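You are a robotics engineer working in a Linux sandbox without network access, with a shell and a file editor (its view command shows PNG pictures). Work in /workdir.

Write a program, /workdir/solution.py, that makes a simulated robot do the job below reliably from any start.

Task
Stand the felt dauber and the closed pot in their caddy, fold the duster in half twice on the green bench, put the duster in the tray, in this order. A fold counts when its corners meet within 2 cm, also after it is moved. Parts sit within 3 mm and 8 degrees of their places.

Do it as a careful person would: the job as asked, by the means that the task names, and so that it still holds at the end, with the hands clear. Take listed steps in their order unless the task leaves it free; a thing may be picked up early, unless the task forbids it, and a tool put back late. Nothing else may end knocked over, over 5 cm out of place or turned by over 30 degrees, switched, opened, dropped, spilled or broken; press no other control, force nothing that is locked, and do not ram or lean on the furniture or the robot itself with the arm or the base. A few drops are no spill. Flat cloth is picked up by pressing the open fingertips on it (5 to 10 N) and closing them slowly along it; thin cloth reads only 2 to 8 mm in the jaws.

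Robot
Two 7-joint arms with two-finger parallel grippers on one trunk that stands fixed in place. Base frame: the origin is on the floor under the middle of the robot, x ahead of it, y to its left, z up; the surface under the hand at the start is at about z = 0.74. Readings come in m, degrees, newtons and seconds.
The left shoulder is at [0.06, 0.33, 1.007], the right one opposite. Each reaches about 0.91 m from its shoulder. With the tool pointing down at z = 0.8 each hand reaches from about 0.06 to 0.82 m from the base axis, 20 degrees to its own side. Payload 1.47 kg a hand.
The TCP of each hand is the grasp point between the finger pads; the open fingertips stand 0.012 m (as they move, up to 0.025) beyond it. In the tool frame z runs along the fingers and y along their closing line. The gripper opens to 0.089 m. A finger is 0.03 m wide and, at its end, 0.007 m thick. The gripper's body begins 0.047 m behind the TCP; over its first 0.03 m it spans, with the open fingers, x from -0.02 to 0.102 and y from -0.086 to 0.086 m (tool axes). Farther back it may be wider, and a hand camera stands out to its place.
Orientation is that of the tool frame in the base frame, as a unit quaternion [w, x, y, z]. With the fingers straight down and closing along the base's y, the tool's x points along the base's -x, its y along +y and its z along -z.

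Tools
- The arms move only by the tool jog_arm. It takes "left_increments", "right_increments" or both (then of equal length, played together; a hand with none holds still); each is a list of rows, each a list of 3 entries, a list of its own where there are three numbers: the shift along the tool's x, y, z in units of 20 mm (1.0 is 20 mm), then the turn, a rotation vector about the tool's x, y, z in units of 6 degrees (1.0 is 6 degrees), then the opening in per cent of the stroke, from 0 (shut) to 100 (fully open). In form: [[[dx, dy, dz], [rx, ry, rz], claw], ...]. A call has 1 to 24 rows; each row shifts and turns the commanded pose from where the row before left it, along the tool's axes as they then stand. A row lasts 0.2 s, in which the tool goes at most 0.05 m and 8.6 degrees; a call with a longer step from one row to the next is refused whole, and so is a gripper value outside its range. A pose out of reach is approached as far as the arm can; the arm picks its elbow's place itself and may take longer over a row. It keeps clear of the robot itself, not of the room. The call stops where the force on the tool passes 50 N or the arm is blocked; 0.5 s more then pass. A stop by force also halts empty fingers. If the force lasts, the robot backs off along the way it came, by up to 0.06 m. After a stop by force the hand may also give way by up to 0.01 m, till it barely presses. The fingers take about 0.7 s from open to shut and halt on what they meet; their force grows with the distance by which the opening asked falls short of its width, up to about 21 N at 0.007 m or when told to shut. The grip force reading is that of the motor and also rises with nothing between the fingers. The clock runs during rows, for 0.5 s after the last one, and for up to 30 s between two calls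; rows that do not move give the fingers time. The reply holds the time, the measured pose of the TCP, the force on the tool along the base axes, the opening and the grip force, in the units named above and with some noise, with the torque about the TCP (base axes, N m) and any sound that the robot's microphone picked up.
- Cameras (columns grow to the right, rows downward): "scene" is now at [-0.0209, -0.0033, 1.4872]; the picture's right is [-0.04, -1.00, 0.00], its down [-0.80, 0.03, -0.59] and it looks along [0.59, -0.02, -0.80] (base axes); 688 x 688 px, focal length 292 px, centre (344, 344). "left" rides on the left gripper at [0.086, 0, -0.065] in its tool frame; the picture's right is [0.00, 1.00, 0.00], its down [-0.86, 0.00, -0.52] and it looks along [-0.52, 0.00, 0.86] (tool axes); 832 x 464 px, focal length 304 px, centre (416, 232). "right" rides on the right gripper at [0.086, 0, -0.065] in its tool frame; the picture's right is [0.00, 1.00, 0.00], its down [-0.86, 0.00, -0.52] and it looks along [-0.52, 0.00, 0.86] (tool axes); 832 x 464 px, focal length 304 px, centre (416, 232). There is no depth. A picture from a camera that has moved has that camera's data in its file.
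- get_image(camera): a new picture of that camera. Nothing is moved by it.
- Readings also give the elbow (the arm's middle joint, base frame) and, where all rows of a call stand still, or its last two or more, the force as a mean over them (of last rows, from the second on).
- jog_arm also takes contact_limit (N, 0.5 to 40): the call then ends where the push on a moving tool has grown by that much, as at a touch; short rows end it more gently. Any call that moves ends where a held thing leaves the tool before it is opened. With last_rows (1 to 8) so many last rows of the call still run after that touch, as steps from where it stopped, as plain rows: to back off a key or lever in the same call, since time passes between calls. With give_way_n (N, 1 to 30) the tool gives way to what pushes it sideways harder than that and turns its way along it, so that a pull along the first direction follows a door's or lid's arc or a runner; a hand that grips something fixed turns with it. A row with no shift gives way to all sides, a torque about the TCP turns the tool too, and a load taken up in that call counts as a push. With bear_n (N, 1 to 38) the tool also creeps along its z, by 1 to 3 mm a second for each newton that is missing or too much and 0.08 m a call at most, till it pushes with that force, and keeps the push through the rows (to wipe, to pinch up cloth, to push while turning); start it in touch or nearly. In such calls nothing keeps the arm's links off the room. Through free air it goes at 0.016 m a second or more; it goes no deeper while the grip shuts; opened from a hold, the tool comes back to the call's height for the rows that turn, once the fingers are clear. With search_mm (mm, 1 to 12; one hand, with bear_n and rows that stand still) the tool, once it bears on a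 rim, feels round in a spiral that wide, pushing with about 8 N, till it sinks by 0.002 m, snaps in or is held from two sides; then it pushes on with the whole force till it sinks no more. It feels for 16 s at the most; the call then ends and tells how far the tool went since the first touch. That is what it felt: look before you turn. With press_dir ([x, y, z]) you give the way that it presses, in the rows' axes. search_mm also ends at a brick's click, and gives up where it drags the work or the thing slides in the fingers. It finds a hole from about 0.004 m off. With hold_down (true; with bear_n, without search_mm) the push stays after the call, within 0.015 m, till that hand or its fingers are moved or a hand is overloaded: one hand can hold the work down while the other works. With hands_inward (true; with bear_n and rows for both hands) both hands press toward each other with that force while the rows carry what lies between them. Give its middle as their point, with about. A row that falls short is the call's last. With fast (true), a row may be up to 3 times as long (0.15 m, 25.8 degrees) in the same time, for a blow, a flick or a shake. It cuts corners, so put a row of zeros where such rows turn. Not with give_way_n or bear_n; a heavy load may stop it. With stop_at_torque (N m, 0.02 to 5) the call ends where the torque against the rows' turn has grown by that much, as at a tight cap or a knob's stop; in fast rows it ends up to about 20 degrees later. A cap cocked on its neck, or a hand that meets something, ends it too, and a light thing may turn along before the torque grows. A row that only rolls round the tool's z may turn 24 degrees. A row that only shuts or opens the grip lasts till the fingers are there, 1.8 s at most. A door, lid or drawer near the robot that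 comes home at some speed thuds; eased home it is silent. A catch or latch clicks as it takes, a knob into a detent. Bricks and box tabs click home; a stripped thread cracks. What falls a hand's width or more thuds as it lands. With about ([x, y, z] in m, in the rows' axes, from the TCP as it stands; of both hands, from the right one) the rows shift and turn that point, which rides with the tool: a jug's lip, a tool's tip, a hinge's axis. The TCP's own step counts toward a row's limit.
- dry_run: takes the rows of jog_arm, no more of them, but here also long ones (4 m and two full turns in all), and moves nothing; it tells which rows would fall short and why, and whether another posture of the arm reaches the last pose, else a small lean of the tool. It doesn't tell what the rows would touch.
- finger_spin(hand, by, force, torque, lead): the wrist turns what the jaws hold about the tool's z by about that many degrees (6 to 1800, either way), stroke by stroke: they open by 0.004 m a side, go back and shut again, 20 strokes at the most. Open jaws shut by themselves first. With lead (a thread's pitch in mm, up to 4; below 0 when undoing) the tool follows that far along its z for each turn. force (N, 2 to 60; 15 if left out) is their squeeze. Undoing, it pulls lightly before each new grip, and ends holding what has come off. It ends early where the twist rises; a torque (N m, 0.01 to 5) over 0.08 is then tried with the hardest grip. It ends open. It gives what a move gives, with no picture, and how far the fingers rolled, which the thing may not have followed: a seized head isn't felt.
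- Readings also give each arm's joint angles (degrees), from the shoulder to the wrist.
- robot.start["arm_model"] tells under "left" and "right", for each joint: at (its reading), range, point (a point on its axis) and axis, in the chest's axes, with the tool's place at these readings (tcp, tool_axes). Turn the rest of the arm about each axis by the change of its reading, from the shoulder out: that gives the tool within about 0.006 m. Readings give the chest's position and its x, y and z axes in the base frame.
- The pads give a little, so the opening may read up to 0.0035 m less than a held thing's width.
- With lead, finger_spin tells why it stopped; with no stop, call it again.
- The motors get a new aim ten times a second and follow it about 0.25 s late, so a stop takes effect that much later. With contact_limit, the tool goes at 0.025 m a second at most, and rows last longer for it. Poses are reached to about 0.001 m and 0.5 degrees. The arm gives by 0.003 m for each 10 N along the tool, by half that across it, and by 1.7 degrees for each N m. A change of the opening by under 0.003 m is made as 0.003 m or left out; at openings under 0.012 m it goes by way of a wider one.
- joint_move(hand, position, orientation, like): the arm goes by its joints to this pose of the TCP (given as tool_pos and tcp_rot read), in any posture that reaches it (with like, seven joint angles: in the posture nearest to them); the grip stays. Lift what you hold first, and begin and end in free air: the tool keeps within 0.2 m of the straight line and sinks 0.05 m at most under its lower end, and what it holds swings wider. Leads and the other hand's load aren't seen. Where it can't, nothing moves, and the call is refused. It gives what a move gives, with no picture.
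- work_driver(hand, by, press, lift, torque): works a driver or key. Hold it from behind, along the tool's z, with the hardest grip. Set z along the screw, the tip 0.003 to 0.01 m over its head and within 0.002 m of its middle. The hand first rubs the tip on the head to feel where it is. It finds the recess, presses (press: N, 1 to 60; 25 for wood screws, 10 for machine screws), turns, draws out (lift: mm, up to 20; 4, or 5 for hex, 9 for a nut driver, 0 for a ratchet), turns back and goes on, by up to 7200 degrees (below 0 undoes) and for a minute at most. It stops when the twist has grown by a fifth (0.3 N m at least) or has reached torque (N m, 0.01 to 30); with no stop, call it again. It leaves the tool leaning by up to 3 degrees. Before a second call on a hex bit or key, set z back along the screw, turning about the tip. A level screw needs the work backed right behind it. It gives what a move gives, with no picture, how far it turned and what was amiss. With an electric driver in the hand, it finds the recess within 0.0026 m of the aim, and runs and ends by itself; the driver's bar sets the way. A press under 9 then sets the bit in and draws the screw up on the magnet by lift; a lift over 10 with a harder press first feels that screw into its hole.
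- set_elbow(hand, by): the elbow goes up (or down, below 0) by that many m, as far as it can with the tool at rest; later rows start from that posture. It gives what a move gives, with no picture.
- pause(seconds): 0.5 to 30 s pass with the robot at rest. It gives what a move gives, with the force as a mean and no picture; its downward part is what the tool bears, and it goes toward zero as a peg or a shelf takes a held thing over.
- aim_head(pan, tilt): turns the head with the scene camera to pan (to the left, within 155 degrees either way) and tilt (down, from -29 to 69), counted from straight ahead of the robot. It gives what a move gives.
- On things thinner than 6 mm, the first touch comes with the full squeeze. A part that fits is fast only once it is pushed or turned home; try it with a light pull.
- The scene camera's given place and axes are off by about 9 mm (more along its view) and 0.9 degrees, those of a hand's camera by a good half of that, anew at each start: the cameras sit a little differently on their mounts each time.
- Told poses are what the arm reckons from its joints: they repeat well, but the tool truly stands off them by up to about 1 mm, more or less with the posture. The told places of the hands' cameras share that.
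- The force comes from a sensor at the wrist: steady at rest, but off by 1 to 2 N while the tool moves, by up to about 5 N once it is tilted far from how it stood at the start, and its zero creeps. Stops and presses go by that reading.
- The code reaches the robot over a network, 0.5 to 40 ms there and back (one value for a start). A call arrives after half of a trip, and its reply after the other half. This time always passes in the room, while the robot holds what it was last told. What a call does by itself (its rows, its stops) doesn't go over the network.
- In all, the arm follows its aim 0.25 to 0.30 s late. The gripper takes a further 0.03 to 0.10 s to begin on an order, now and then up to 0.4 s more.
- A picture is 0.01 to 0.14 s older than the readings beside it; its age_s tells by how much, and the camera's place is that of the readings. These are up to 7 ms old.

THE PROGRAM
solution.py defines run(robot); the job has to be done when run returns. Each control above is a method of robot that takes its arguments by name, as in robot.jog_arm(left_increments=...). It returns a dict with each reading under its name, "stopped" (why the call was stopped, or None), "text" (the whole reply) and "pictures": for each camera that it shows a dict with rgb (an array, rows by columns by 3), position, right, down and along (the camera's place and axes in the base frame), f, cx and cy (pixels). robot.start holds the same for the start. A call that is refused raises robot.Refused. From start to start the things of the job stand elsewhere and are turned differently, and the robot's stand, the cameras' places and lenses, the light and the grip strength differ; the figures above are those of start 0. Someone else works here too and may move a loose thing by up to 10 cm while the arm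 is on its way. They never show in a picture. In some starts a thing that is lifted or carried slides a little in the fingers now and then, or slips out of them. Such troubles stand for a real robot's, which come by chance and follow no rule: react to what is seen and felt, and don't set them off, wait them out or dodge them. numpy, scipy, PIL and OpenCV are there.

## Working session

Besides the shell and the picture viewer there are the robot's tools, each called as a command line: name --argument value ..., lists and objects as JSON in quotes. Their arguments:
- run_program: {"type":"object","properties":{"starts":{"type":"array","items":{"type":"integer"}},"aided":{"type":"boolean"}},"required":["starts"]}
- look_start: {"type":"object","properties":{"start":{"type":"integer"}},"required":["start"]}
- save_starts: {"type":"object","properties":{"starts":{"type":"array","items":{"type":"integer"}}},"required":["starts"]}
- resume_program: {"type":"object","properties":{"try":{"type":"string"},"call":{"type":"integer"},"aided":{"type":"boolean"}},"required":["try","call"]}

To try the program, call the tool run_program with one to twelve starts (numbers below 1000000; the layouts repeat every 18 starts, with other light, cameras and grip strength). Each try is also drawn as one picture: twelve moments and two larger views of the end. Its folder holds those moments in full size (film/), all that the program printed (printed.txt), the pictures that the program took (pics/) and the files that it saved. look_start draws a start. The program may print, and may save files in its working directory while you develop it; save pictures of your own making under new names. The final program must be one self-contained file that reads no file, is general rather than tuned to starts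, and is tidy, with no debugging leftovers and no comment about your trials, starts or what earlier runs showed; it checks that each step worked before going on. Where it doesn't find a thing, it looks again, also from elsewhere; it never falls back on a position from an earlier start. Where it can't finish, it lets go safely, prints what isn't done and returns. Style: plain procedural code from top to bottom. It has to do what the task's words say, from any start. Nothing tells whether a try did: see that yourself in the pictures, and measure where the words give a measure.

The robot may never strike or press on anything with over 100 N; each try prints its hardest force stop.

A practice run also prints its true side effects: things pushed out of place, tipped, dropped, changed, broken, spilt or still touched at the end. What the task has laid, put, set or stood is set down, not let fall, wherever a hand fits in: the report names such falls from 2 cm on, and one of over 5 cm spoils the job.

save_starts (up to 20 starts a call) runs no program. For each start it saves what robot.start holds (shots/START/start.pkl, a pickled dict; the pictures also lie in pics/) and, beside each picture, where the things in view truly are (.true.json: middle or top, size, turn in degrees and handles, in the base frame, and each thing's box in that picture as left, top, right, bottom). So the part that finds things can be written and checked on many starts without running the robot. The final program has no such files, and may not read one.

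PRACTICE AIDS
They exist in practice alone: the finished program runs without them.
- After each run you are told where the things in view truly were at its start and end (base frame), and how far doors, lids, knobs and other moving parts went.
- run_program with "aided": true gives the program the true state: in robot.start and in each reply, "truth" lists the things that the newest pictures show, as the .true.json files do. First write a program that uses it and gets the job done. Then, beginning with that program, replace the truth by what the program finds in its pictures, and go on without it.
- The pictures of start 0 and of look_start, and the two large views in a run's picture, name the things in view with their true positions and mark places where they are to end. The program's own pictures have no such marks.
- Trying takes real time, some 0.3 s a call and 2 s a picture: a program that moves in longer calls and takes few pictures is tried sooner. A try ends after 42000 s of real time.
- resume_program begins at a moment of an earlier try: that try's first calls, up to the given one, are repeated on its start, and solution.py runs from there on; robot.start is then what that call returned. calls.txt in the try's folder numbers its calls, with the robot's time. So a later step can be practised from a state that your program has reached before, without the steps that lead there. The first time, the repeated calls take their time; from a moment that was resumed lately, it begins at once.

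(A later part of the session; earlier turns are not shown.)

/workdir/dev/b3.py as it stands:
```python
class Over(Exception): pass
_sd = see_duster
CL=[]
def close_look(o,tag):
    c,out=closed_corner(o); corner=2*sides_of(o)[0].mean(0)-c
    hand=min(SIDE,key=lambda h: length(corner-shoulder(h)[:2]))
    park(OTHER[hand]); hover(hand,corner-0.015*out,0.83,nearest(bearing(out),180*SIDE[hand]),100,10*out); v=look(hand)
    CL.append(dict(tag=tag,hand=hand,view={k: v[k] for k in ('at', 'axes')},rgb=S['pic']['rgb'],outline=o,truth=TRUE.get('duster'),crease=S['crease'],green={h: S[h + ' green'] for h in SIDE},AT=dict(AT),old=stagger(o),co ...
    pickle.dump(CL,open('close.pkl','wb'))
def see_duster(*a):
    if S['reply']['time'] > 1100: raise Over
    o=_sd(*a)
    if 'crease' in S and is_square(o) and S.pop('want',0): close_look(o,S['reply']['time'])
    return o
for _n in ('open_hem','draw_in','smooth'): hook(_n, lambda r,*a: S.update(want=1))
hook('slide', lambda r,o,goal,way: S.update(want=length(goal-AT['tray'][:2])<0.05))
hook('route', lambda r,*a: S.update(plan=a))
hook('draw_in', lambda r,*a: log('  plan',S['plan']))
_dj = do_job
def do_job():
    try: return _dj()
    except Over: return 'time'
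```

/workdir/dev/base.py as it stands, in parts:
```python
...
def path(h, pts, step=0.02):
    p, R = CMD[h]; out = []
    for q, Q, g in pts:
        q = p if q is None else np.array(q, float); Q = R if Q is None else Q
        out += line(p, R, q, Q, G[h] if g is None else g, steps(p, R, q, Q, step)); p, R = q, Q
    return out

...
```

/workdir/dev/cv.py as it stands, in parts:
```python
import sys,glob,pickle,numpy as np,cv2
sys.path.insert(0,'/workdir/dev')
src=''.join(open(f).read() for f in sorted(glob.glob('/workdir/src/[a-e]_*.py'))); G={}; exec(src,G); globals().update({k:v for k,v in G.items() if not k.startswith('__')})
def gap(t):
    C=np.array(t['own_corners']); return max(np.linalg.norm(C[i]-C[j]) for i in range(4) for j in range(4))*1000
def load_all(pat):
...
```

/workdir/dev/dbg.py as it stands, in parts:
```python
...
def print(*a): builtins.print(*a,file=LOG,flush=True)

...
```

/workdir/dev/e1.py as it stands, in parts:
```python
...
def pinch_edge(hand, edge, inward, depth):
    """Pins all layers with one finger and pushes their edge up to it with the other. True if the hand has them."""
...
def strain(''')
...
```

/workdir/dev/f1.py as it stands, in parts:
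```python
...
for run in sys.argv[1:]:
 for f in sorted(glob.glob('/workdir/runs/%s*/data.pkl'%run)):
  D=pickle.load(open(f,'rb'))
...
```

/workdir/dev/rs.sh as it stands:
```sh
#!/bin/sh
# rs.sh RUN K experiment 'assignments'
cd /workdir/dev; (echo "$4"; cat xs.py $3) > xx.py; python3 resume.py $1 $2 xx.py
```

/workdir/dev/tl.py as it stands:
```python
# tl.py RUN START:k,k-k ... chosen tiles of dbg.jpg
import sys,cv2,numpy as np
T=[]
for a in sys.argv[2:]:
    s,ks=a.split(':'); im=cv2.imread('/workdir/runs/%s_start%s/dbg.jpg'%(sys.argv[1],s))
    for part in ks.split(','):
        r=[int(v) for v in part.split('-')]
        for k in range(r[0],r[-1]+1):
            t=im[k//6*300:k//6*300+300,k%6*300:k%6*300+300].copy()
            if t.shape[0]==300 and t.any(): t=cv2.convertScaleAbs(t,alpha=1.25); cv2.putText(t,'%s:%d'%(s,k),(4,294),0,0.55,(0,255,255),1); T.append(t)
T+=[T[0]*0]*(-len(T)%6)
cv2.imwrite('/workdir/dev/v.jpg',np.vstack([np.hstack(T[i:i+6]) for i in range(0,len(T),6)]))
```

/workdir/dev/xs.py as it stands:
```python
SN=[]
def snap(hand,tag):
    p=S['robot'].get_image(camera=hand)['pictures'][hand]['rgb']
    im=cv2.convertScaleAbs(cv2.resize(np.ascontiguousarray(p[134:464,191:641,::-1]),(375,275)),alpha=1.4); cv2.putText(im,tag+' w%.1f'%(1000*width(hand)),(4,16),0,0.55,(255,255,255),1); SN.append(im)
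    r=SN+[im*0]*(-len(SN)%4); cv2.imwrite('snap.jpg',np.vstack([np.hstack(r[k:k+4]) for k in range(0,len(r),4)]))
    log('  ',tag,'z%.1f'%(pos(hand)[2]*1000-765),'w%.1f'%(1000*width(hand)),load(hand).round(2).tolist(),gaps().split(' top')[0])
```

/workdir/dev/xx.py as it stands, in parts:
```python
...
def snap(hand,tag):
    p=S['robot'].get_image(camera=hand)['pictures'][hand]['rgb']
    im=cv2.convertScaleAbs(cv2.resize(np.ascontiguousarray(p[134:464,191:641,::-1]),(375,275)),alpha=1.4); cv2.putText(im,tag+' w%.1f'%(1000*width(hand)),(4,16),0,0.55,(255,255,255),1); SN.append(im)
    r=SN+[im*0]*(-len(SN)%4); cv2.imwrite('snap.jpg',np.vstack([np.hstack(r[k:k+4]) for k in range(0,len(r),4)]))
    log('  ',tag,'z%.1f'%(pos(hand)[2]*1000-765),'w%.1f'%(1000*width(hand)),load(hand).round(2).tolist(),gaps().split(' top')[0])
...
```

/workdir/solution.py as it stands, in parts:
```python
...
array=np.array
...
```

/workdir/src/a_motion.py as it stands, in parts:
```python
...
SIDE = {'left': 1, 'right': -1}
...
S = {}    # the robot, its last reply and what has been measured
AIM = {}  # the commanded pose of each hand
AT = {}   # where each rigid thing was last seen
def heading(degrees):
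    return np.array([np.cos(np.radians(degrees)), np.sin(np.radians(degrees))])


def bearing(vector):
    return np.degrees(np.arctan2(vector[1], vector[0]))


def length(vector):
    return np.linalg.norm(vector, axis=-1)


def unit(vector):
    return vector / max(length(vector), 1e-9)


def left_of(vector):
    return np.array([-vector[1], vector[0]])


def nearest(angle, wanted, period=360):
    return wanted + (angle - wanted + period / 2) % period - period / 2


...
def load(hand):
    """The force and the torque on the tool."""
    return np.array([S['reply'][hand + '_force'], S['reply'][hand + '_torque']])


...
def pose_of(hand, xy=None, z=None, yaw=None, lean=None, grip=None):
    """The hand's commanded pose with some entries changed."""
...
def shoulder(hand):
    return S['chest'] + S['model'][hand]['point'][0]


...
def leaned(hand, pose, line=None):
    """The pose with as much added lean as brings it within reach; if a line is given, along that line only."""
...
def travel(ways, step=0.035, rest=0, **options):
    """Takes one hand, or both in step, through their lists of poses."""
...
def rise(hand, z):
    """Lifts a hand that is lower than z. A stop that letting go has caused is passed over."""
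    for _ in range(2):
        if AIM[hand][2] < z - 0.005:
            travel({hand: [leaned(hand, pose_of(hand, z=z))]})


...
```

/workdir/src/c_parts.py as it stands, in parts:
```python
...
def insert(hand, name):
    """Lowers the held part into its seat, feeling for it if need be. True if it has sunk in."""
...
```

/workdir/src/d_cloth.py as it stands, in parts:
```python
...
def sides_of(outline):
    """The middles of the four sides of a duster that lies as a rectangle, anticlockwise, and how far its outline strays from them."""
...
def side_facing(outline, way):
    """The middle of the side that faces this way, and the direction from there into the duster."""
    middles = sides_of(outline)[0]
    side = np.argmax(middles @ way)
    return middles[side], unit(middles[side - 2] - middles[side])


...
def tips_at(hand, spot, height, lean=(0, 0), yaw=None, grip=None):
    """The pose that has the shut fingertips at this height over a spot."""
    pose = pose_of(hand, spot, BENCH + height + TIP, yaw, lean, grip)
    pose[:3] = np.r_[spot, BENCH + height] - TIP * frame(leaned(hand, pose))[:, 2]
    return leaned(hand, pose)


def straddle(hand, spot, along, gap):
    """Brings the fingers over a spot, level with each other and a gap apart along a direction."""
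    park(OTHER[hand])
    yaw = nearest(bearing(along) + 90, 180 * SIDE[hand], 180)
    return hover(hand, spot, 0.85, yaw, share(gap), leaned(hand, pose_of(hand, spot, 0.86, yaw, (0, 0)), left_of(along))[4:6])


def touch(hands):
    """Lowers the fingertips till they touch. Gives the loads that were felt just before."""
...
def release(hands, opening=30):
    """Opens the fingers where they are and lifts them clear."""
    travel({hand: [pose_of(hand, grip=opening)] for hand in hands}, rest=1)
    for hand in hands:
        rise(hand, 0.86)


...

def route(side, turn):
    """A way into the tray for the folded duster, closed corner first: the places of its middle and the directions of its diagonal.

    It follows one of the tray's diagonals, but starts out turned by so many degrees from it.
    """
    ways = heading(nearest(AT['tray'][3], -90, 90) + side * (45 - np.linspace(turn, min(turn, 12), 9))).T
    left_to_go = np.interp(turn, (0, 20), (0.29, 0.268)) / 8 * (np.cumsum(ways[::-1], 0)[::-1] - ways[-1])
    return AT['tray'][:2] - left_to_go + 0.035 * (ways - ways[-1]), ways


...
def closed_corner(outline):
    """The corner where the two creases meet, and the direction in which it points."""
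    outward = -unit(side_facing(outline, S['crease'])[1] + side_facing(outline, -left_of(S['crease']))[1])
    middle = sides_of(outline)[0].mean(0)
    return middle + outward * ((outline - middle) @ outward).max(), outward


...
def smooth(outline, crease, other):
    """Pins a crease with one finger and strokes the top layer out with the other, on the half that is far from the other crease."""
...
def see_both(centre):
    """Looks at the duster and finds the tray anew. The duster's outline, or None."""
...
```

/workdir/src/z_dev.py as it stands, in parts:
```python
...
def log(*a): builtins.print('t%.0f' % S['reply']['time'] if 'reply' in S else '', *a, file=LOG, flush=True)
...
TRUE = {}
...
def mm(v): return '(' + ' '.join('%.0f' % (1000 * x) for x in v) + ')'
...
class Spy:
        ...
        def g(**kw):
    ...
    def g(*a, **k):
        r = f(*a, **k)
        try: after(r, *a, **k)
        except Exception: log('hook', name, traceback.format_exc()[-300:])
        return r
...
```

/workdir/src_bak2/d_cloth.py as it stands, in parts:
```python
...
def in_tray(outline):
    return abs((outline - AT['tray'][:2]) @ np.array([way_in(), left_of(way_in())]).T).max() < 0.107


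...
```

resume_program --try "118_start126" --call 242 --aided true

```text
start 126: the program ran to its end; ended at 600 s after 68 calls; force stops 0; side effects: none; picture: runs/124_start126/film.png
truly, at the start (base frame, m): caddy middle [0.496, -0.263, 0.748], turned -86.0 degrees; turned pot middle [0.501, -0.103, 0.759], turned -87.0 degrees; turned lid middle [0.41, -0.083, 0.756], turned -51.0 degrees; felt dauber middle [0.403, -0.231, 0.767], turned -127.0 degrees; duster middle [0.547, 0.089, 0.759], its own corners [[0.579, 0.126, 0.743], [0.646, 0.093, 0.761], [0.447, 0.03, 0.741], [0.511, 0.157, 0.744]], 25% lying open; green bench top [0.69, -0.37, 0.74], turned 180.0 degrees; tray top [0.69, -0.236, 0.745], turned -115.0 degrees; maple pillar middle [0.462, -0.423, 0.822], turned -90.0 degrees; maple pillar middle [0.462, -0.471, 0.822], turned -90.0 degrees; red candle middle [0.408, -0.423, 0.78], turned -90.0 degrees; red candle middle [0.408, -0.471, 0.78], turned -90.0 degrees; maple pillar middle [0.462, -0.519, 0.822], turned -90.0 degrees; red candle middle [0.408, -0.519, 0.78], turned -90.0 degrees; pillar rack middle [0.435, -0.495, 0.752], turned -90.0 degrees; maple pillar middle [0.462, -0.567, 0.822], turned -90.0 degrees
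truly, at the end (base frame, m): caddy middle [0.497, -0.263, 0.748], turned -87.0 degrees; turned pot middle [0.495, -0.234, 0.763], turned -87.0 degrees; turned lid middle [0.496, -0.234, 0.79], turned -52.0 degrees; felt dauber middle [0.5, -0.306, 0.771], turned -126.0 degrees; duster middle [0.686, -0.231, 0.748], its own corners [[0.646, -0.155, 0.753], [0.653, -0.122, 0.746], [0.649, -0.132, 0.751], [0.64, -0.141, 0.752]], 27% lying open; green bench top [0.69, -0.37, 0.74], turned 180.0 degrees; tray top [0.69, -0.236, 0.745], turned -115.0 degrees; tray middle [0.69, -0.236, 0.755], turned -115.0 degrees; postal carton back bottom flap middle [0.441, 0.6, 0.751], turned to 0.0 degrees (shut 90.0, open 0.0); postal carton back wall middle [0.53, 0.6, 0.751], turned to 178.0 degrees (shut 90.0, open 0.0); maple pillar middle [0.462, -0.423, 0.822], turned -90.0 degrees; vane wheel middle [0.628, -0.48, 0.763], turned -90.0 degrees; red tape gun middle [0.554, 0.4, 0.769], turned 0.0 degrees; postal carton back top flap middle [0.619, 0.6, 0.751], turned to 0.0 degrees (shut 90.0, open 0.0); postal carton front bottom flap middle [0.441, 0.75, 0.742], turned to 0.0 degrees (shut 90.0, open 0.0); maple pillar middle [0.462, -0.471, 0.822], turned -90.0 degrees
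truly, parts that move: postal carton back bottom flap turns from 90 (shut) to 0 (open) degrees: 0 at the start, 0 to 0 on the way, 0 at the end; postal carton back wall turns from 90 (shut) to 0 (open) degrees: 178 at the start, 178 to 178 on the way, 178 at the end; postal carton back top flap turns from 90 (shut) to 0 (open) degrees: 0 at the start, 0 to 0 on the way, 0 at the end; postal carton front bottom flap turns from 90 (shut) to 0 (open) degrees: 0 at the start, 0 to 0 on the way, 0 at the end; postal carton left bottom flap turns from 90 (shut) to 0 (open) degrees: 0 at the start, 0 to 0 on the way, 0 at the end; postal carton left wall turns from 90 (shut) to 0 (open) degrees: 2 at the start, 2 to 2 on the way, 2 at the end; postal carton left top flap turns from 90 (shut) to 0 (open) degrees: 0 at the start, 0 to 0 on the way, 0 at the end
```

```bash
cd /workdir/dev; R=$(ls -d ../runs/* | tail -1); grep -E " g[0-9]|T A" $R/log.txt | cut -c6-80; cp $R/dbg.jpg v.jpg; cat > dr.py <<'E'
import sys; sys.path.insert(0,'/workdir/dev')
from cv import *
import re
for run in sys.argv[1:]:
 for f in sorted(glob.glob('/workdir/runs/%s*/data.pkl'%run)):
  D=pickle.load(open(f,'rb')); L=open(f.replace('data.pkl','log.txt')).read()
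  for t in re.findall(r't(\d+) DRAW_IN',L):
    k=max(i for i,d in enumerate(D) if d['time']<float(t))
    if k+1>=len(D) or 'S' not in D[k] or gap(D[k]['truth'])>26: continue
    o=np.argsort(np.array(D[k]['truth']['own_corners'])[:,2]); s=''
    for d in D[k:k+2]:
        C=np.array(d['truth']['own_corners'])[o]; c2=-side_facing(d['outline'],d['S']['crease'])[1]; c1=-left_of(c2)
        s+=' | g%2.0f '%gap(d['truth'])+' '.join('(%3.0f%4.0f)'%(1000*(c-C[0])[:2]@c1,1000*(c-C[0])[:2]@c2) for c in C[1:])
    print(f.split('start')[1][:-9].ljust(3),s,D[k+1]['S'].get('plan'))
E
python3 dr.py 087 101 118
```

```text
T A0.27 159x162 s5 st1,2 gap 14 top 17 (541 126 10)(550 132 1)(546 135 4)(5
start g14 (0 0 z1) (-1 -5 z4) (-3 -5 z5) (9 -6 z10)
iron g9 (0 0 z1) (-1 -5 z4) (-4 -4 z5) (4 -2 z9)
iron g10 (0 0 z1) (-0 -4 z4) (-3 -5 z5) (5 -1 z9)
T A0.27 159x162 s5 st1,4 gap 10 top 14 (548 123 9)(551 127 1)(547 129 4)(54
grip g10 (0 0 z1) (-0 -4 z4) (-2 -4 z5) (6 -1 z9)
w0 g13 (0 0 z1) (-0 -4 z5) (-2 -4 z6) (9 2 z9)
w2 g13 (0 0 z1) (-1 -4 z5) (-1 -4 z6) (9 3 z9)
w4 g24 (0 0 z1) (4 -2 z4) (10 -2 z5) (22 7 z6)
w6 g41 (0 0 z1) (2 -5 z21) (12 -8 z24) (25 1 z34)
w8 g35 (0 0 z7) (10 1 z12) (22 -3 z12) (33 10 z13)
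end g34 (0 0 z6) (11 1 z11) (23 -4 z12) (33 7 z13)
T A0.29 163x175 s19 st4,30 gap 34 top 25 (646 -155 13)(653 -122 6)(649 -132
86   | g 9 ( -1   2) ( -7  -4) ( -6   2) | g13 (  1   2) ( -4  -1) ( -5  11) None
87   | g16 ( -1  -4) ( -6  -6) ( -7  10) | g20 (  1   2) ( -4   2) ( -2  20) None
88   | g11 (  2   4) ( -3  -4) ( -1   3) | g15 (  4   4) (  5   1) (  6  12) None
90   | g13 (  4  -3) (  1  -0) ( -3   4) | g19 (  5  -3) (  4  -1) ( -9   7) None
91   | g18 ( -5   8) (  1   4) ( -6  16) | g53 ( -9   3) ( -7   3) (-35  27) None
92   | g16 ( -5   1) ( -8   7) ( -4  16) | g22 ( -3   1) ( -5  14) ( -4  21) None
93   | g12 ( -4  -1) ( -4   6) ( -4   3) | g12 ( -4   2) ( -2  10) (  1   5) None
96   | g13 (-11  -7) ( -4  -2) ( -4  -1) | g12 (-12   2) ( -3   0) ( -7   9) None
111  | g11 (  2  -1) ( -4 -11) ( -4  -7) | g 7 (  5  -1) (  2  -6) (  4   1) (-1, 20)
112  | g14 (  2  -7) ( -2  -5) (-11  -7) | g74 ( 58  31) ( 60  38) ( 56  33) (-1, 20)
114  | g17 (  9  -8) (  9 -11) (  6  -5) | g20 ( -7  -6) ( -1 -10) (  7  -4) (1, 40)
116  | g12 ( -4   3) ( -7  -1) ( -9   7) | g17 (  5   1) ( 16  -4) ( 16   6) (1, 12)
124  | g11 (  0   4) ( -7  -5) ( -3   4) | g20 (  2   4) ( 19  -5) ( 19   1) (-1, 24)
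126  | g14 ( -1  -5) ( -3  -5) (  9  -6) | g33 (  7  -1) ( 19  -1) ( 32   3) (1, 0)
129  | g23 ( -2  -4) ( -3  -6) (  2  -0) | g19 ( -1  -3) ( -1  -3) (  5   2) (-1, 20)
132  | g16 ( -1  -6) (-12   4) ( -8   3) | g18 (  3  -4) ( -3   7) ( -4   8) (1, 44)
134  | g12 ( -0   1) (  1   1) ( -3   5) | g14 (  2   0) ( 14   3) (  6   5) (1, 12)
135  | g13 (  9  -8) (  3   1) ( 12   0) | g26 ( 23  -8) (  4  -0) ( 24   3) (1, 8)
137  | g22 ( -4  -3) ( -1   4) (  2  16) | g24 (  0  -4) ( 11   3) (  8  16) (-1, 0)
```

View /workdir/dev/v.jpg

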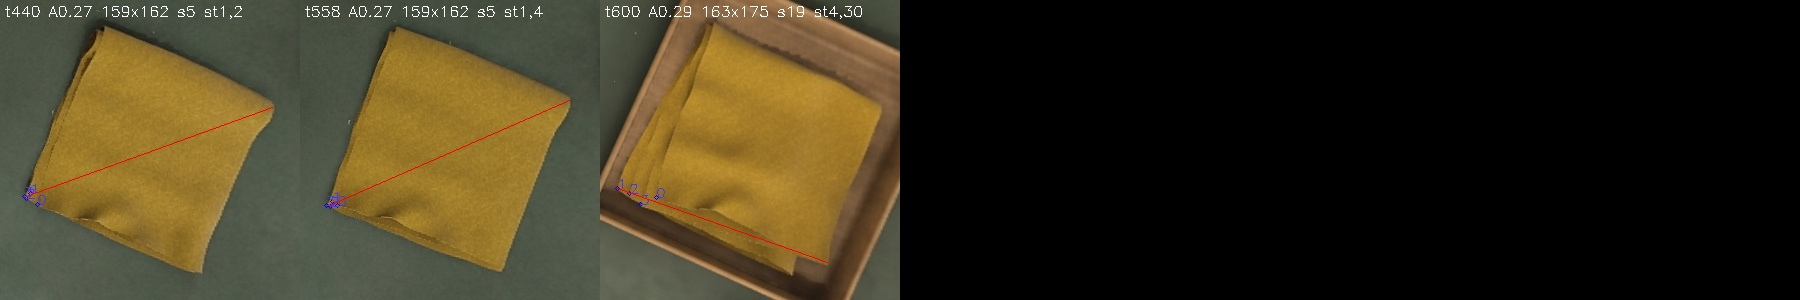

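```bash
cd /workdir; sed -n '/^# -* the duster into the tray/,/^def smooth/p' src_bak5/d_cloth.py | grep -v '^$' | cut -c1-170; grep -h -B1 DRAW_IN runs/087_*/log.txt | grep pinch_edge | cut -c1-60
```

```text
# ---------------------------------------------------------------- the duster into the tray
def way_in():
    """The direction along the tray in which the duster goes into it."""
    return heading(nearest(AT['tray'][3], -90, 90))
def doorstep():
    """Where the folded duster is to lie before the tray, and the way that its last crease is to face there."""
    wall = AT['tray'][:2] - 0.11 * way_in()
    for more in range(0, 31, 5):
        way = heading(bearing(way_in()) + more)
        goal = wall - (0.12 + 0.08 * abs(way @ left_of(way_in()))) * way
        if strain('right', wall - 0.09 * way, left_of(way)) < 16 and min(strain(hand, goal) for hand in SIDE) < 6:
            break
    return goal, way
def slide(outline, goal, way):
    """Slides the folded duster to a goal under the fingertips, turning its last crease to face this way."""
    middle, turn = sides_of(outline)[0].mean(0), nearest(bearing(way) - bearing(-side_facing(outline, S['crease'])[1]), 0)
    hand = min(SIDE, key=lambda hand: strain(hand, middle) + strain(hand, goal))
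    if straddle(hand, middle, heading(bearing(goal - shoulder(hand)[:2]) + 90 - turn), 0.05):
        touch([hand])
        travel({hand: [AIM[hand]] * 2 + [leaned(hand, pose_of(hand, goal, yaw=AIM[hand][3] + turn, lean=(0, 0)))]}, 0.018, bear_n=5)
        S['crease'] = way
    rise(hand, 0.86)
def draw_in(outline):
    """Takes the folded duster by its closed corner, where all layers hang together, and draws it low over the rim."""
    inward = unit(side_facing(outline, S['crease'])[1] + side_facing(outline, -left_of(S['crease']))[1])
    middle = sides_of(outline)[0].mean(0)
    if not pinch_edge('right', middle + inward * ((outline - middle) @ inward).min(), inward, 0.05, 0.02):
        return
    diagonal, lag = bearing(way_in()) - 45, 17
    start, end = AIM['right'][:2], AT['tray'][:2] + 0.058 * heading(diagonal)
    yaw, turn = AIM['right'][3], nearest(diagonal - bearing(-inward), 0) - lag
    path = [tips_at('right', start, 0.02), tips_at('right', start, 0.06)]
    for part in np.linspace(0, 1, 9)[1:]:
        height = np.interp((1 - part) * length(end - start), [0, 0.04, 0.1], [0.022, 0.045, 0.06])
        path.append(tips_at('right', start + part * (end - start), height, yaw=yaw + turn * min(2 * part, 1)))
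    travel({'right': path}, 0.015)
    release(['right'])
    S['crease'] = way_in()
def smooth(outline, crease, other):
t409  pinch_edge True d50 w2.4>2.4 gap 8
t568  pinch_edge True d50 w2.4>2.4 gap 16
t458  pinch_edge True d50 w2.5>2.5 gap 11
t905  pinch_edge True d50 w3.2>3.2 gap 27
t668  pinch_edge True d50 w2.5>2.5 gap 13
t504  pinch_edge True d50 w2.7>2.7 gap 16
t476  pinch_edge True d50 w3.2>3.2 gap 15
t441  pinch_edge True d50 w2.4>2.4 gap 13
t381  pinch_edge True d50 w3.2>3.2 gap 52
t468  pinch_edge True d50 w6.0>6.0 gap 11
```

```bash
cd /workdir/dev; cat > x45.py <<'E'
def rel(tag):
    C=np.array(TRUE['duster']['own_corners']); c2=S['crease']; c1=-left_of(c2); o=S.setdefault('order',np.argsort(C[:,2])); C=C[o]
    log(tag,'g%.0f'%(1000*max(length(a-b) for a in C for b in C)),' '.join('(%.0f %.0f z%.0f)'%(1000*(c-C[0])[:2]@c1,1000*(c-C[0])[:2]@c2,1000*c[2]-740) for c in C))
def way_in(): return heading(nearest(AT['tray'][3], -90, 90))
def doorstep():
    wall = AT['tray'][:2] - 0.11 * way_in()
    for more in range(0, 31, 5):
        way = heading(bearing(way_in()) + more)
        goal = wall - (0.12 + 0.08 * abs(way @ left_of(way_in()))) * way
        if strain('right', wall - 0.09 * way, left_of(way)) < 16 and min(strain(hand, goal) for hand in SIDE) < 6:
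            break
    log('more',more,mm(goal))
    return goal, way
def slide(outline, goal, way):
    middle, turn = sides_of(outline)[0].mean(0), nearest(bearing(way) - bearing(-side_facing(outline, S['crease'])[1]), 0)
    hand = min(SIDE, key=lambda hand: strain(hand, middle) + strain(hand, goal))
    if straddle(hand, middle, heading(bearing(goal - shoulder(hand)[:2]) + 90 - turn), 0.06):
        touch([hand])
        yaws = AIM[hand][3] + turn * np.minimum(np.linspace(0, 2, 7), 1)
        travel({hand: [AIM[hand]] + [leaned(hand, pose_of(hand, spot, yaw=yaw, lean=(0, 0)), heading(yaw)) for spot, yaw in zip(np.linspace(middle, goal, 7), yaws)]}, 0.018, bear_n=5)
        S['crease'] = way
    rise(hand, 0.86)
def draw5(outline):
    corner, outward = closed_corner(outline)
    pinch_edge('right', corner, -outward, 0.05); rel('grip')
    diagonal = bearing(way_in()) - 45
    start, end = AIM['right'][:2], AT['tray'][:2] + 0.063 * heading(diagonal)
    yaw, turn = AIM['right'][3], nearest(diagonal - bearing(outward), 0) - LAG
    travel({'right': [tips_at('right', start, 0.02), tips_at('right', start, 0.06)]},0.015)
    for k,part in enumerate(np.linspace(0, 1, 9)[1:]):
        height = np.interp((1 - part) * length(end - start), [0, 0.04, 0.1], [0.022, 0.045, 0.06])
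        travel({'right': [tips_at('right', start + part * (end - start), height, yaw=yaw + turn * min(2 * part, 1))]},0.015)
        if k%2: rel('w%d'%k); snap('right','w%d'%k)
    for s, height in ((0.008, 0.022), (0.01, 0.036), (0.035, 0.045)):
        travel({'right': [tips_at('right', end + s * heading(diagonal), height, grip=40)]}, 0.015, rest=2)
    release(['right'], 40)
    S['crease'] = way_in()
def experiment():
    o=see_both(S['patch']+[0.1,0]); rel('start')
    goal,way=doorstep()
    for _ in range(2):
        if length(sides_of(o)[0].mean(0)-goal)>0.012 or -side_facing(o,S['crease'])[1]@way<0.99: slide(o,goal,way); o=see_both(goal); rel('slid')
    draw5(o); rel('end'); see_both(AT['tray'][:2])
E
sh rs.sh 118_start126 8 x45.py "LAG=17"
```

```text
['242 438.1 s get_image\n']
```

resume_program --try "118_start126" --call 242 --aided true

```text
start 126: the program ran to its end; ended at 509 s after 48 calls; force stops 0; side effects: none; picture: runs/125_start126/film.png
truly, at the start (base frame, m): caddy middle [0.496, -0.263, 0.748], turned -86.0 degrees; turned pot middle [0.501, -0.103, 0.759], turned -87.0 degrees; turned lid middle [0.41, -0.083, 0.756], turned -51.0 degrees; felt dauber middle [0.403, -0.231, 0.767], turned -127.0 degrees; duster middle [0.547, 0.089, 0.759], its own corners [[0.579, 0.126, 0.743], [0.646, 0.093, 0.761], [0.447, 0.03, 0.741], [0.511, 0.157, 0.744]], 25% lying open; green bench top [0.69, -0.37, 0.74], turned 180.0 degrees; tray top [0.69, -0.236, 0.745], turned -115.0 degrees; maple pillar middle [0.462, -0.423, 0.822], turned -90.0 degrees; maple pillar middle [0.462, -0.471, 0.822], turned -90.0 degrees; red candle middle [0.408, -0.423, 0.78], turned -90.0 degrees; red candle middle [0.408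, -0.471, 0.78], turned -90.0 degrees; maple pillar middle [0.462, -0.519, 0.822], turned -90.0 degrees; red candle middle [0.408, -0.519, 0.78], turned -90.0 degrees; pillar rack middle [0.435, -0.495, 0.752], turned -90.0 degrees; maple pillar middle [0.462, -0.567, 0.822], turned -90.0 degrees
truly, at the end (base frame, m): caddy middle [0.497, -0.263, 0.748], turned -87.0 degrees; turned pot middle [0.495, -0.234, 0.763], turned -87.0 degrees; turned lid middle [0.496, -0.234, 0.79], turned -52.0 degrees; felt dauber middle [0.5, -0.306, 0.771], turned -126.0 degrees; duster middle [0.67, -0.218, 0.751], its own corners [[0.733, -0.153, 0.76], [0.739, -0.149, 0.764], [0.738, -0.15, 0.763], [0.739, -0.151, 0.765]], 24% lying open; green bench top [0.69, -0.37, 0.74], turned 180.0 degrees; tray top [0.69, -0.236, 0.745], turned -115.0 degrees; tray middle [0.69, -0.236, 0.755], turned -115.0 degrees; postal carton back bottom flap middle [0.441, 0.6, 0.751], turned to 0.0 degrees (shut 90.0, open 0.0); postal carton back wall middle [0.53, 0.6, 0.751], turned to 178.0 degrees (shut 90.0, open 0.0); maple pillar middle [0.462, -0.423, 0.822], turned -90.0 degrees; vane wheel middle [0.628, -0.48, 0.763], turned -90.0 degrees; red tape gun middle [0.554, 0.4, 0.769], turned 0.0 degrees; postal carton back top flap middle [0.619, 0.6, 0.751], turned to 0.0 degrees (shut 90.0, open 0.0); postal carton front bottom flap middle [0.441, 0.75, 0.742], turned to 0.0 degrees (shut 90.0, open 0.0); maple pillar middle [0.462, -0.471, 0.822], turned -90.0 degrees
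truly, parts that move: postal carton back bottom flap turns from 90 (shut) to 0 (open) degrees: 0 at the start, 0 to 0 on the way, 0 at the end; postal carton back wall turns from 90 (shut) to 0 (open) degrees: 178 at the start, 178 to 178 on the way, 178 at the end; postal carton back top flap turns from 90 (shut) to 0 (open) degrees: 0 at the start, 0 to 0 on the way, 0 at the end; postal carton front bottom flap turns from 90 (shut) to 0 (open) degrees: 0 at the start, 0 to 0 on the way, 0 at the end; postal carton left bottom flap turns from 90 (shut) to 0 (open) degrees: 0 at the start, 0 to 0 on the way, 0 at the end; postal carton left wall turns from 90 (shut) to 0 (open) degrees: 2 at the start, 2 to 2 on the way, 2 at the end; postal carton left top flap turns from 90 (shut) to 0 (open) degrees: 0 at the start, 0 to 0 on the way, 0 at the end
```

```bash
cd /workdir/dev; cat > lg.sh <<'E'
R=$(ls -d /workdir/runs/* | tail -1); grep -E " g[0-9]|more|Error|STOP|SHORT" $R/log.txt | cut -c6-110; cp $R/dbg.jpg /workdir/dev/v.jpg
E
sh lg.sh
```

```text
start g14 (0 0 z1) (-1 -5 z4) (-3 -5 z5) (9 -6 z10)
more 30 (721 21)
slid g13 (0 0 z1) (-0 -4 z4) (-3 -4 z5) (9 -4 z10)
grip g14 (0 0 z1) (-0 -4 z4) (-3 -5 z5) (10 -4 z10)
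w1 g15 (0 0 z1) (-0 -4 z5) (-2 -4 z6) (12 -1 z9)
w3 g15 (0 0 z1) (-0 -2 z4) (-1 1 z5) (13 2 z7)
w5 g24 (0 0 z1) (0 1 z3) (-1 1 z9) (7 -2 z24)
w7 g8 (0 0 z24) (1 1 z23) (0 2 z25) (6 3 z20)
end g8 (0 0 z24) (1 1 z23) (-1 2 z25) (4 6 z20)
```

View /workdir/dev/v.jpg

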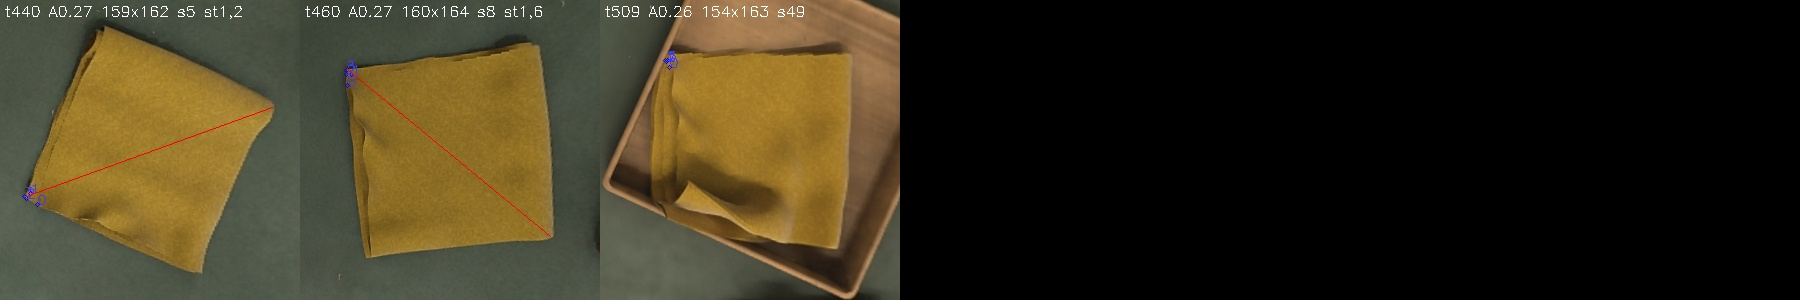

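```bash
cd /workdir/dev; cat > dr2.py <<'E'
import sys; sys.path.insert(0,'/workdir/dev')
from cv import *
import re
T=[]
for run in sys.argv[1:]:
 for f in sorted(glob.glob('/workdir/runs/%s*/data.pkl'%run)):
  D=pickle.load(open(f,'rb')); L=open(f.replace('data.pkl','log.txt')).read()
  for t in re.findall(r't(\d+) DRAW_IN',L):
    k=max(i for i,d in enumerate(D) if d['time']<float(t)); s=''
    tr=D[k]['AT']['tray']; w=heading(nearest(tr[3],-90,90))
    for d in D[k:k+2]:
        o=d['outline']; m=sides_of(o)[0].mean(0)-tr[:2]
        s+=' | g%2.0f along%4.0f far%4.0f turn%4.0f'%(gap(d['truth']),1000*m@w,1000*m@left_of(w),nearest(bearing(side_facing(o,w)[1])-bearing(w),0,90))
    print(f.split('start')[1][:-9].ljust(3),'%.0f'%bearing(w),s); T.append('%s:%d'%(f.split('start')[1][:-9],k+1))
print(' '.join(T))
E
python3 dr2.py 087 | tee /tmp/o; python3 tl.py 087 $(tail -1 /tmp/o)
```

```text
86  -98  | g 9 along-231 far  -1 turn   0 | g13 along   0 far  -9 turn   8
87  -96  | g16 along-231 far  -0 turn   0 | g20 along  -6 far  -8 turn   8
88  -76  | g11 along-231 far  -1 turn   0 | g15 along  -8 far -12 turn  10
89  -66  | g27 along-230 far  -0 turn  -0 | g25 along  -8 far -11 turn  10
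90  -115  | g13 along-249 far -79 turn  31 | g19 along  -5 far -31 turn  30
91  -82  | g18 along-230 far  -2 turn  -1 | g53 along -13 far -27 turn  21
92  -81  | g16 along-230 far   1 turn  -1 | g22 along  -2 far -11 turn   8
93  -80  | g12 along-232 far  -1 turn  -0 | g12 along -10 far -16 turn  16
94  -75  | g52 along-229 far  -1 turn   0 | g13 along  -2 far  -7 turn   6
96  -94  | g13 along-230 far   1 turn   0 | g12 along  -2 far  -5 turn   8
86:8 87:11 88:9 89:19 90:15 91:10 92:10 93:9 94:8 96:10
```

View /workdir/dev/v.jpg

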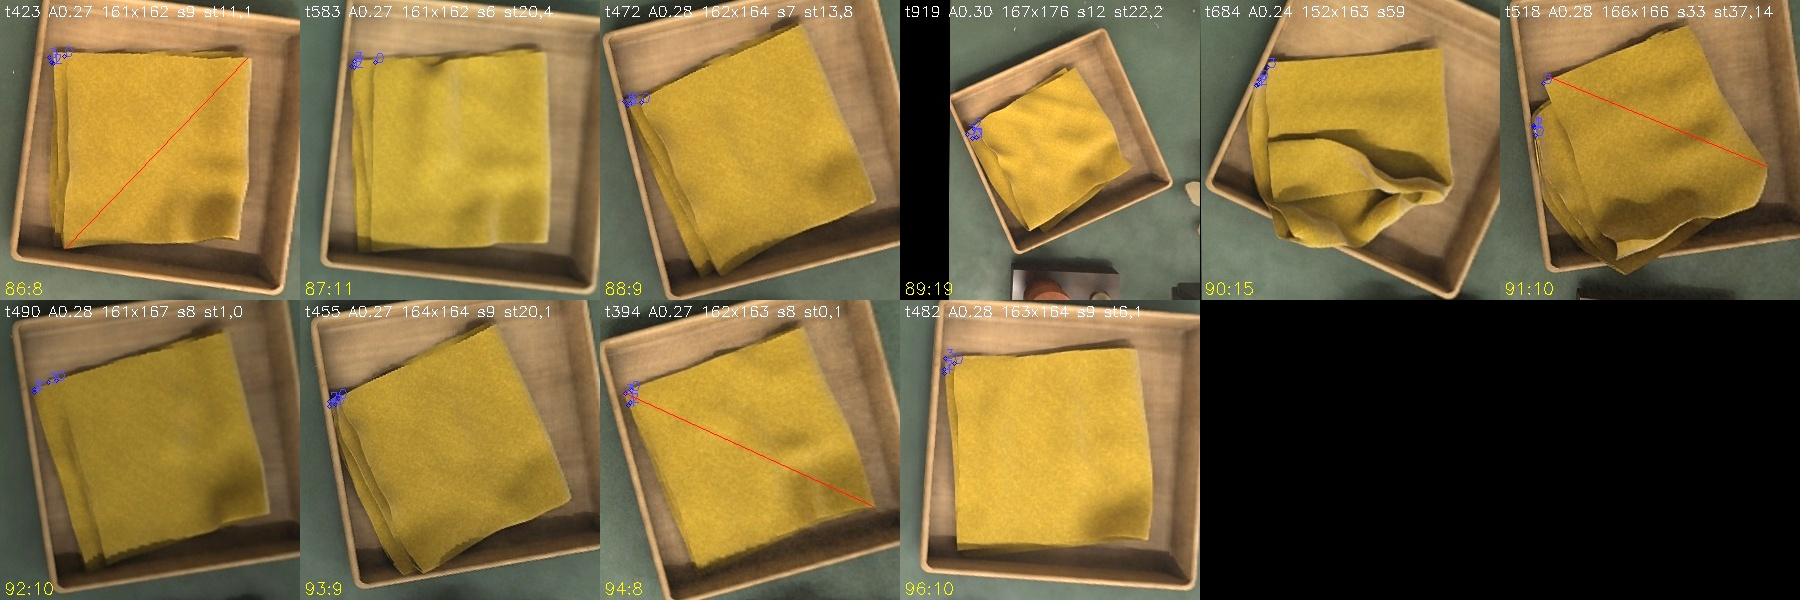

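```bash
cd /workdir/src; cat > ../dev/e2.py <<'E'
import re
s=open('d_cloth.py').read()
a=s.index('def route(side'); b=s.index('def smooth(')
s=s[:a]+'''def in_tray(inward, far):
    """A spot, measured from the tray's middle in the direction in which the duster goes in, and across it away from the robot."""
    return AT['tray'][:2] + inward * way_in() + far * left_of(way_in())


def way_in():
    return heading(nearest(AT['tray'][3], -90, 90))


def slide(outline, goal, way):
    """Slides the folded duster to a goal under two level fingertips, turning its last crease to face this way."""
    middle, turn = sides_of(outline)[0].mean(0), nearest(bearing(way) - bearing(-side_facing(outline, S['crease'])[1]), 0)
    hand = min(SIDE, key=lambda hand: strain(hand, middle) + strain(hand, goal))
    reach = unit(goal - shoulder(hand)[:2])
    offset = -min(0.002 * strain(hand, goal), 0.035) * reach
    turns = turn * np.minimum(np.linspace(-1, 1, 7), 0)
    spots = np.linspace(middle, goal, 7) + length(offset) * heading(bearing(offset) + turns).T
    if straddle(hand, spots[0], heading(bearing(reach) + 90 - turn), 0.06):
        touch([hand])
        yaws = AIM[hand][3] + turn + turns
        travel({hand: [leaned(hand, pose_of(hand, spot, yaw=yaw, lean=(0, 0)), heading(yaw)) for spot, yaw in zip(spots, yaws)]}, 0.018, bear_n=5)
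        S['crease'] = way
    rise(hand, 0.86)


def closed_corner(outline):
    """The corner where the two creases meet, and the direction in which it points."""
    outward = -unit(side_facing(outline, S['crease'])[1] + side_facing(outline, -left_of(S['crease']))[1])
    middle = sides_of(outline)[0].mean(0)
    return middle + outward * ((outline - middle) @ outward).max(), outward


def draw_in(outline):
    """Takes the folded duster by its closed corner, where all layers hang together, and draws it over the rim, last crease first.

    The hand turns against the swing that the drag gives to the duster.
    """
    corner, outward = closed_corner(outline)
    if not pinch_edge('right', corner, -outward, 0.05):
        return
    diagonal = heading(bearing(way_in()) - 45)
    spots = np.linspace(AIM['right'][:2], in_tray(0.05, -0.032), 9)
    yaws = AIM['right'][3] + (nearest(bearing(diagonal) - bearing(outward), 0) - 22) * np.minimum(np.linspace(0, 2, 9), 1)
    heights = np.interp(length(spots - spots[-1]), [0, 0.04, 0.1], [0.022, 0.045, 0.06])
    travel({'right': [tips_at('right', spots[0], 0.02)] + [tips_at('right', spot, height, yaw=yaw) for spot, height, yaw in zip(spots, heights, yaws)]}, 0.015)
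    if length(AIM['right'][:2] - spots[-1]) < 0.02:
        for s, height in ((0.008, 0.022), (0.01, 0.036), (0.035, 0.045)):
            travel({'right': [tips_at('right', spots[-1] + s * diagonal, height, grip=40)]}, 0.015, rest=2)
    release(['right'], 40)


'''+s[b:]
open('d_cloth.py','w').write(s)
E
python3 ../dev/e2.py; cd ../dev; cat > x46.py <<'E'
def rel(tag):
    C=np.array(TRUE['duster']['own_corners']); c2=S['crease']; c1=-left_of(c2); o=S.setdefault('order',np.argsort(C[:,2])); C=C[o]
    log(tag,'g%.0f'%(1000*max(length(a-b) for a in C for b in C)),' '.join('(%.0f %.0f z%.0f)'%(1000*(c-C[0])[:2]@c1,1000*(c-C[0])[:2]@c2,1000*c[2]-740) for c in C))
def where(o): log(' g0',mm((sides_of(o)[0].mean(0)-AT['tray'][:2])@np.array([way_in(),left_of(way_in())]).T),'%.0f'%nearest(bearing(side_facing(o,way_in())[1])-bearing(way_in()),0,90))
def experiment():
    o=see_both(S['patch']+[0.1,0]); rel('start')
    goal,way=in_tray(-0.23,0.012),way_in()
    for _ in range(3):
        if length(sides_of(o)[0].mean(0)-goal)>0.012 or -side_facing(o,S['crease'])[1]@way<0.995: slide(o,goal,way); o=see_both(goal); rel('slid'); where(o)
    draw_in(o); rel('end'); where(see_both(AT['tray'][:2]))
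E
sed -i "/hook('route'/d; /log('  plan'/d" b3.py; sh rs.sh 118_start126 8 x46.py ""
```

```text
['242 438.1 s get_image\n']
```

resume_program --try "118_start126" --call 242 --aided true

```text
start 126: the program ran to its end; ended at 504 s after 35 calls; force stops 0; side effects: none; picture: runs/126_start126/film.png
truly, at the start (base frame, m): caddy middle [0.496, -0.263, 0.748], turned -86.0 degrees; turned pot middle [0.501, -0.103, 0.759], turned -87.0 degrees; turned lid middle [0.41, -0.083, 0.756], turned -51.0 degrees; felt dauber middle [0.403, -0.231, 0.767], turned -127.0 degrees; duster middle [0.547, 0.089, 0.759], its own corners [[0.579, 0.126, 0.743], [0.646, 0.093, 0.761], [0.447, 0.03, 0.741], [0.511, 0.157, 0.744]], 25% lying open; green bench top [0.69, -0.37, 0.74], turned 180.0 degrees; tray top [0.69, -0.236, 0.745], turned -115.0 degrees; maple pillar middle [0.462, -0.423, 0.822], turned -90.0 degrees; maple pillar middle [0.462, -0.471, 0.822], turned -90.0 degrees; red candle middle [0.408, -0.423, 0.78], turned -90.0 degrees; red candle middle [0.408, -0.471, 0.78], turned -90.0 degrees; maple pillar middle [0.462, -0.519, 0.822], turned -90.0 degrees; red candle middle [0.408, -0.519, 0.78], turned -90.0 degrees; pillar rack middle [0.435, -0.495, 0.752], turned -90.0 degrees; maple pillar middle [0.462, -0.567, 0.822], turned -90.0 degrees
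truly, at the end (base frame, m): caddy middle [0.497, -0.263, 0.748], turned -87.0 degrees; turned pot middle [0.495, -0.234, 0.763], turned -87.0 degrees; turned lid middle [0.496, -0.234, 0.79], turned -52.0 degrees; felt dauber middle [0.5, -0.306, 0.771], turned -126.0 degrees; duster middle [0.801, -0.026, 0.743], its own corners [[0.889, 0.018, 0.75], [0.893, 0.016, 0.741], [0.895, 0.019, 0.744], [0.898, 0.017, 0.745]], 27% lying open; green bench top [0.69, -0.37, 0.74], turned 180.0 degrees; tray top [0.69, -0.236, 0.745], turned -115.0 degrees; maple pillar middle [0.462, -0.567, 0.822], turned -90.0 degrees; maple pillar middle [0.462, -0.519, 0.822], turned -90.0 degrees; maple pillar middle [0.462, -0.471, 0.822], turned -90.0 degrees; maple pillar middle [0.462, -0.423, 0.822], turned -90.0 degrees; red candle middle [0.408, -0.567, 0.78], turned -90.0 degrees; red candle middle [0.408, -0.519, 0.78], turned -90.0 degrees; turned tree middle [0.408, -0.646, 0.783], turned -90.0 degrees; red candle middle [0.408, -0.471, 0.78], turned -90.0 degrees; turned tree middle [0.408, -0.693, 0.783], turned -90.0 degrees
truly, parts that move: postal carton back bottom flap turns from 90 (shut) to 0 (open) degrees: 0 at the start, 0 to 0 on the way, 0 at the end; postal carton back wall turns from 90 (shut) to 0 (open) degrees: 178 at the start, 178 to 178 on the way, 178 at the end; postal carton back top flap turns from 90 (shut) to 0 (open) degrees: 0 at the start, 0 to 0 on the way, 0 at the end; postal carton front bottom flap turns from 90 (shut) to 0 (open) degrees: 0 at the start, 0 to 0 on the way, 0 at the end; postal carton left bottom flap turns from 90 (shut) to 0 (open) degrees: 0 at the start, 0 to 0 on the way, 0 at the end; postal carton left wall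 turns from 90 (shut) to 0 (open) degrees: 2 at the start, 2 to 2 on the way, 2 at the end; postal carton left top flap turns from 90 (shut) to 0 (open) degrees: 0 at the start, 0 to 0 on the way, 0 at the end
```

```bash
sh /workdir/dev/lg.sh
```

```text
start g14 (0 0 z1) (-1 -5 z4) (-3 -5 z5) (9 -6 z10)
slid g10 (0 0 z1) (-1 -4 z4) (-4 -3 z5) (4 -0 z10)
 g0 (-236 13) 5
  SHORT ['ar as the arm can: row 18 (row 18: the arm is stretched; short by 0.018 m and 3.0 degrees)'] {'
  SHORT [' far as the arm can: row 1 (row 1: the arm is stretched; short by 0.018 m and 3.0 degrees)'] {'
end g10 (0 0 z1) (-1 -4 z4) (-4 -3 z5) (4 -0 z10)
 g0 (-235 14) 4
```

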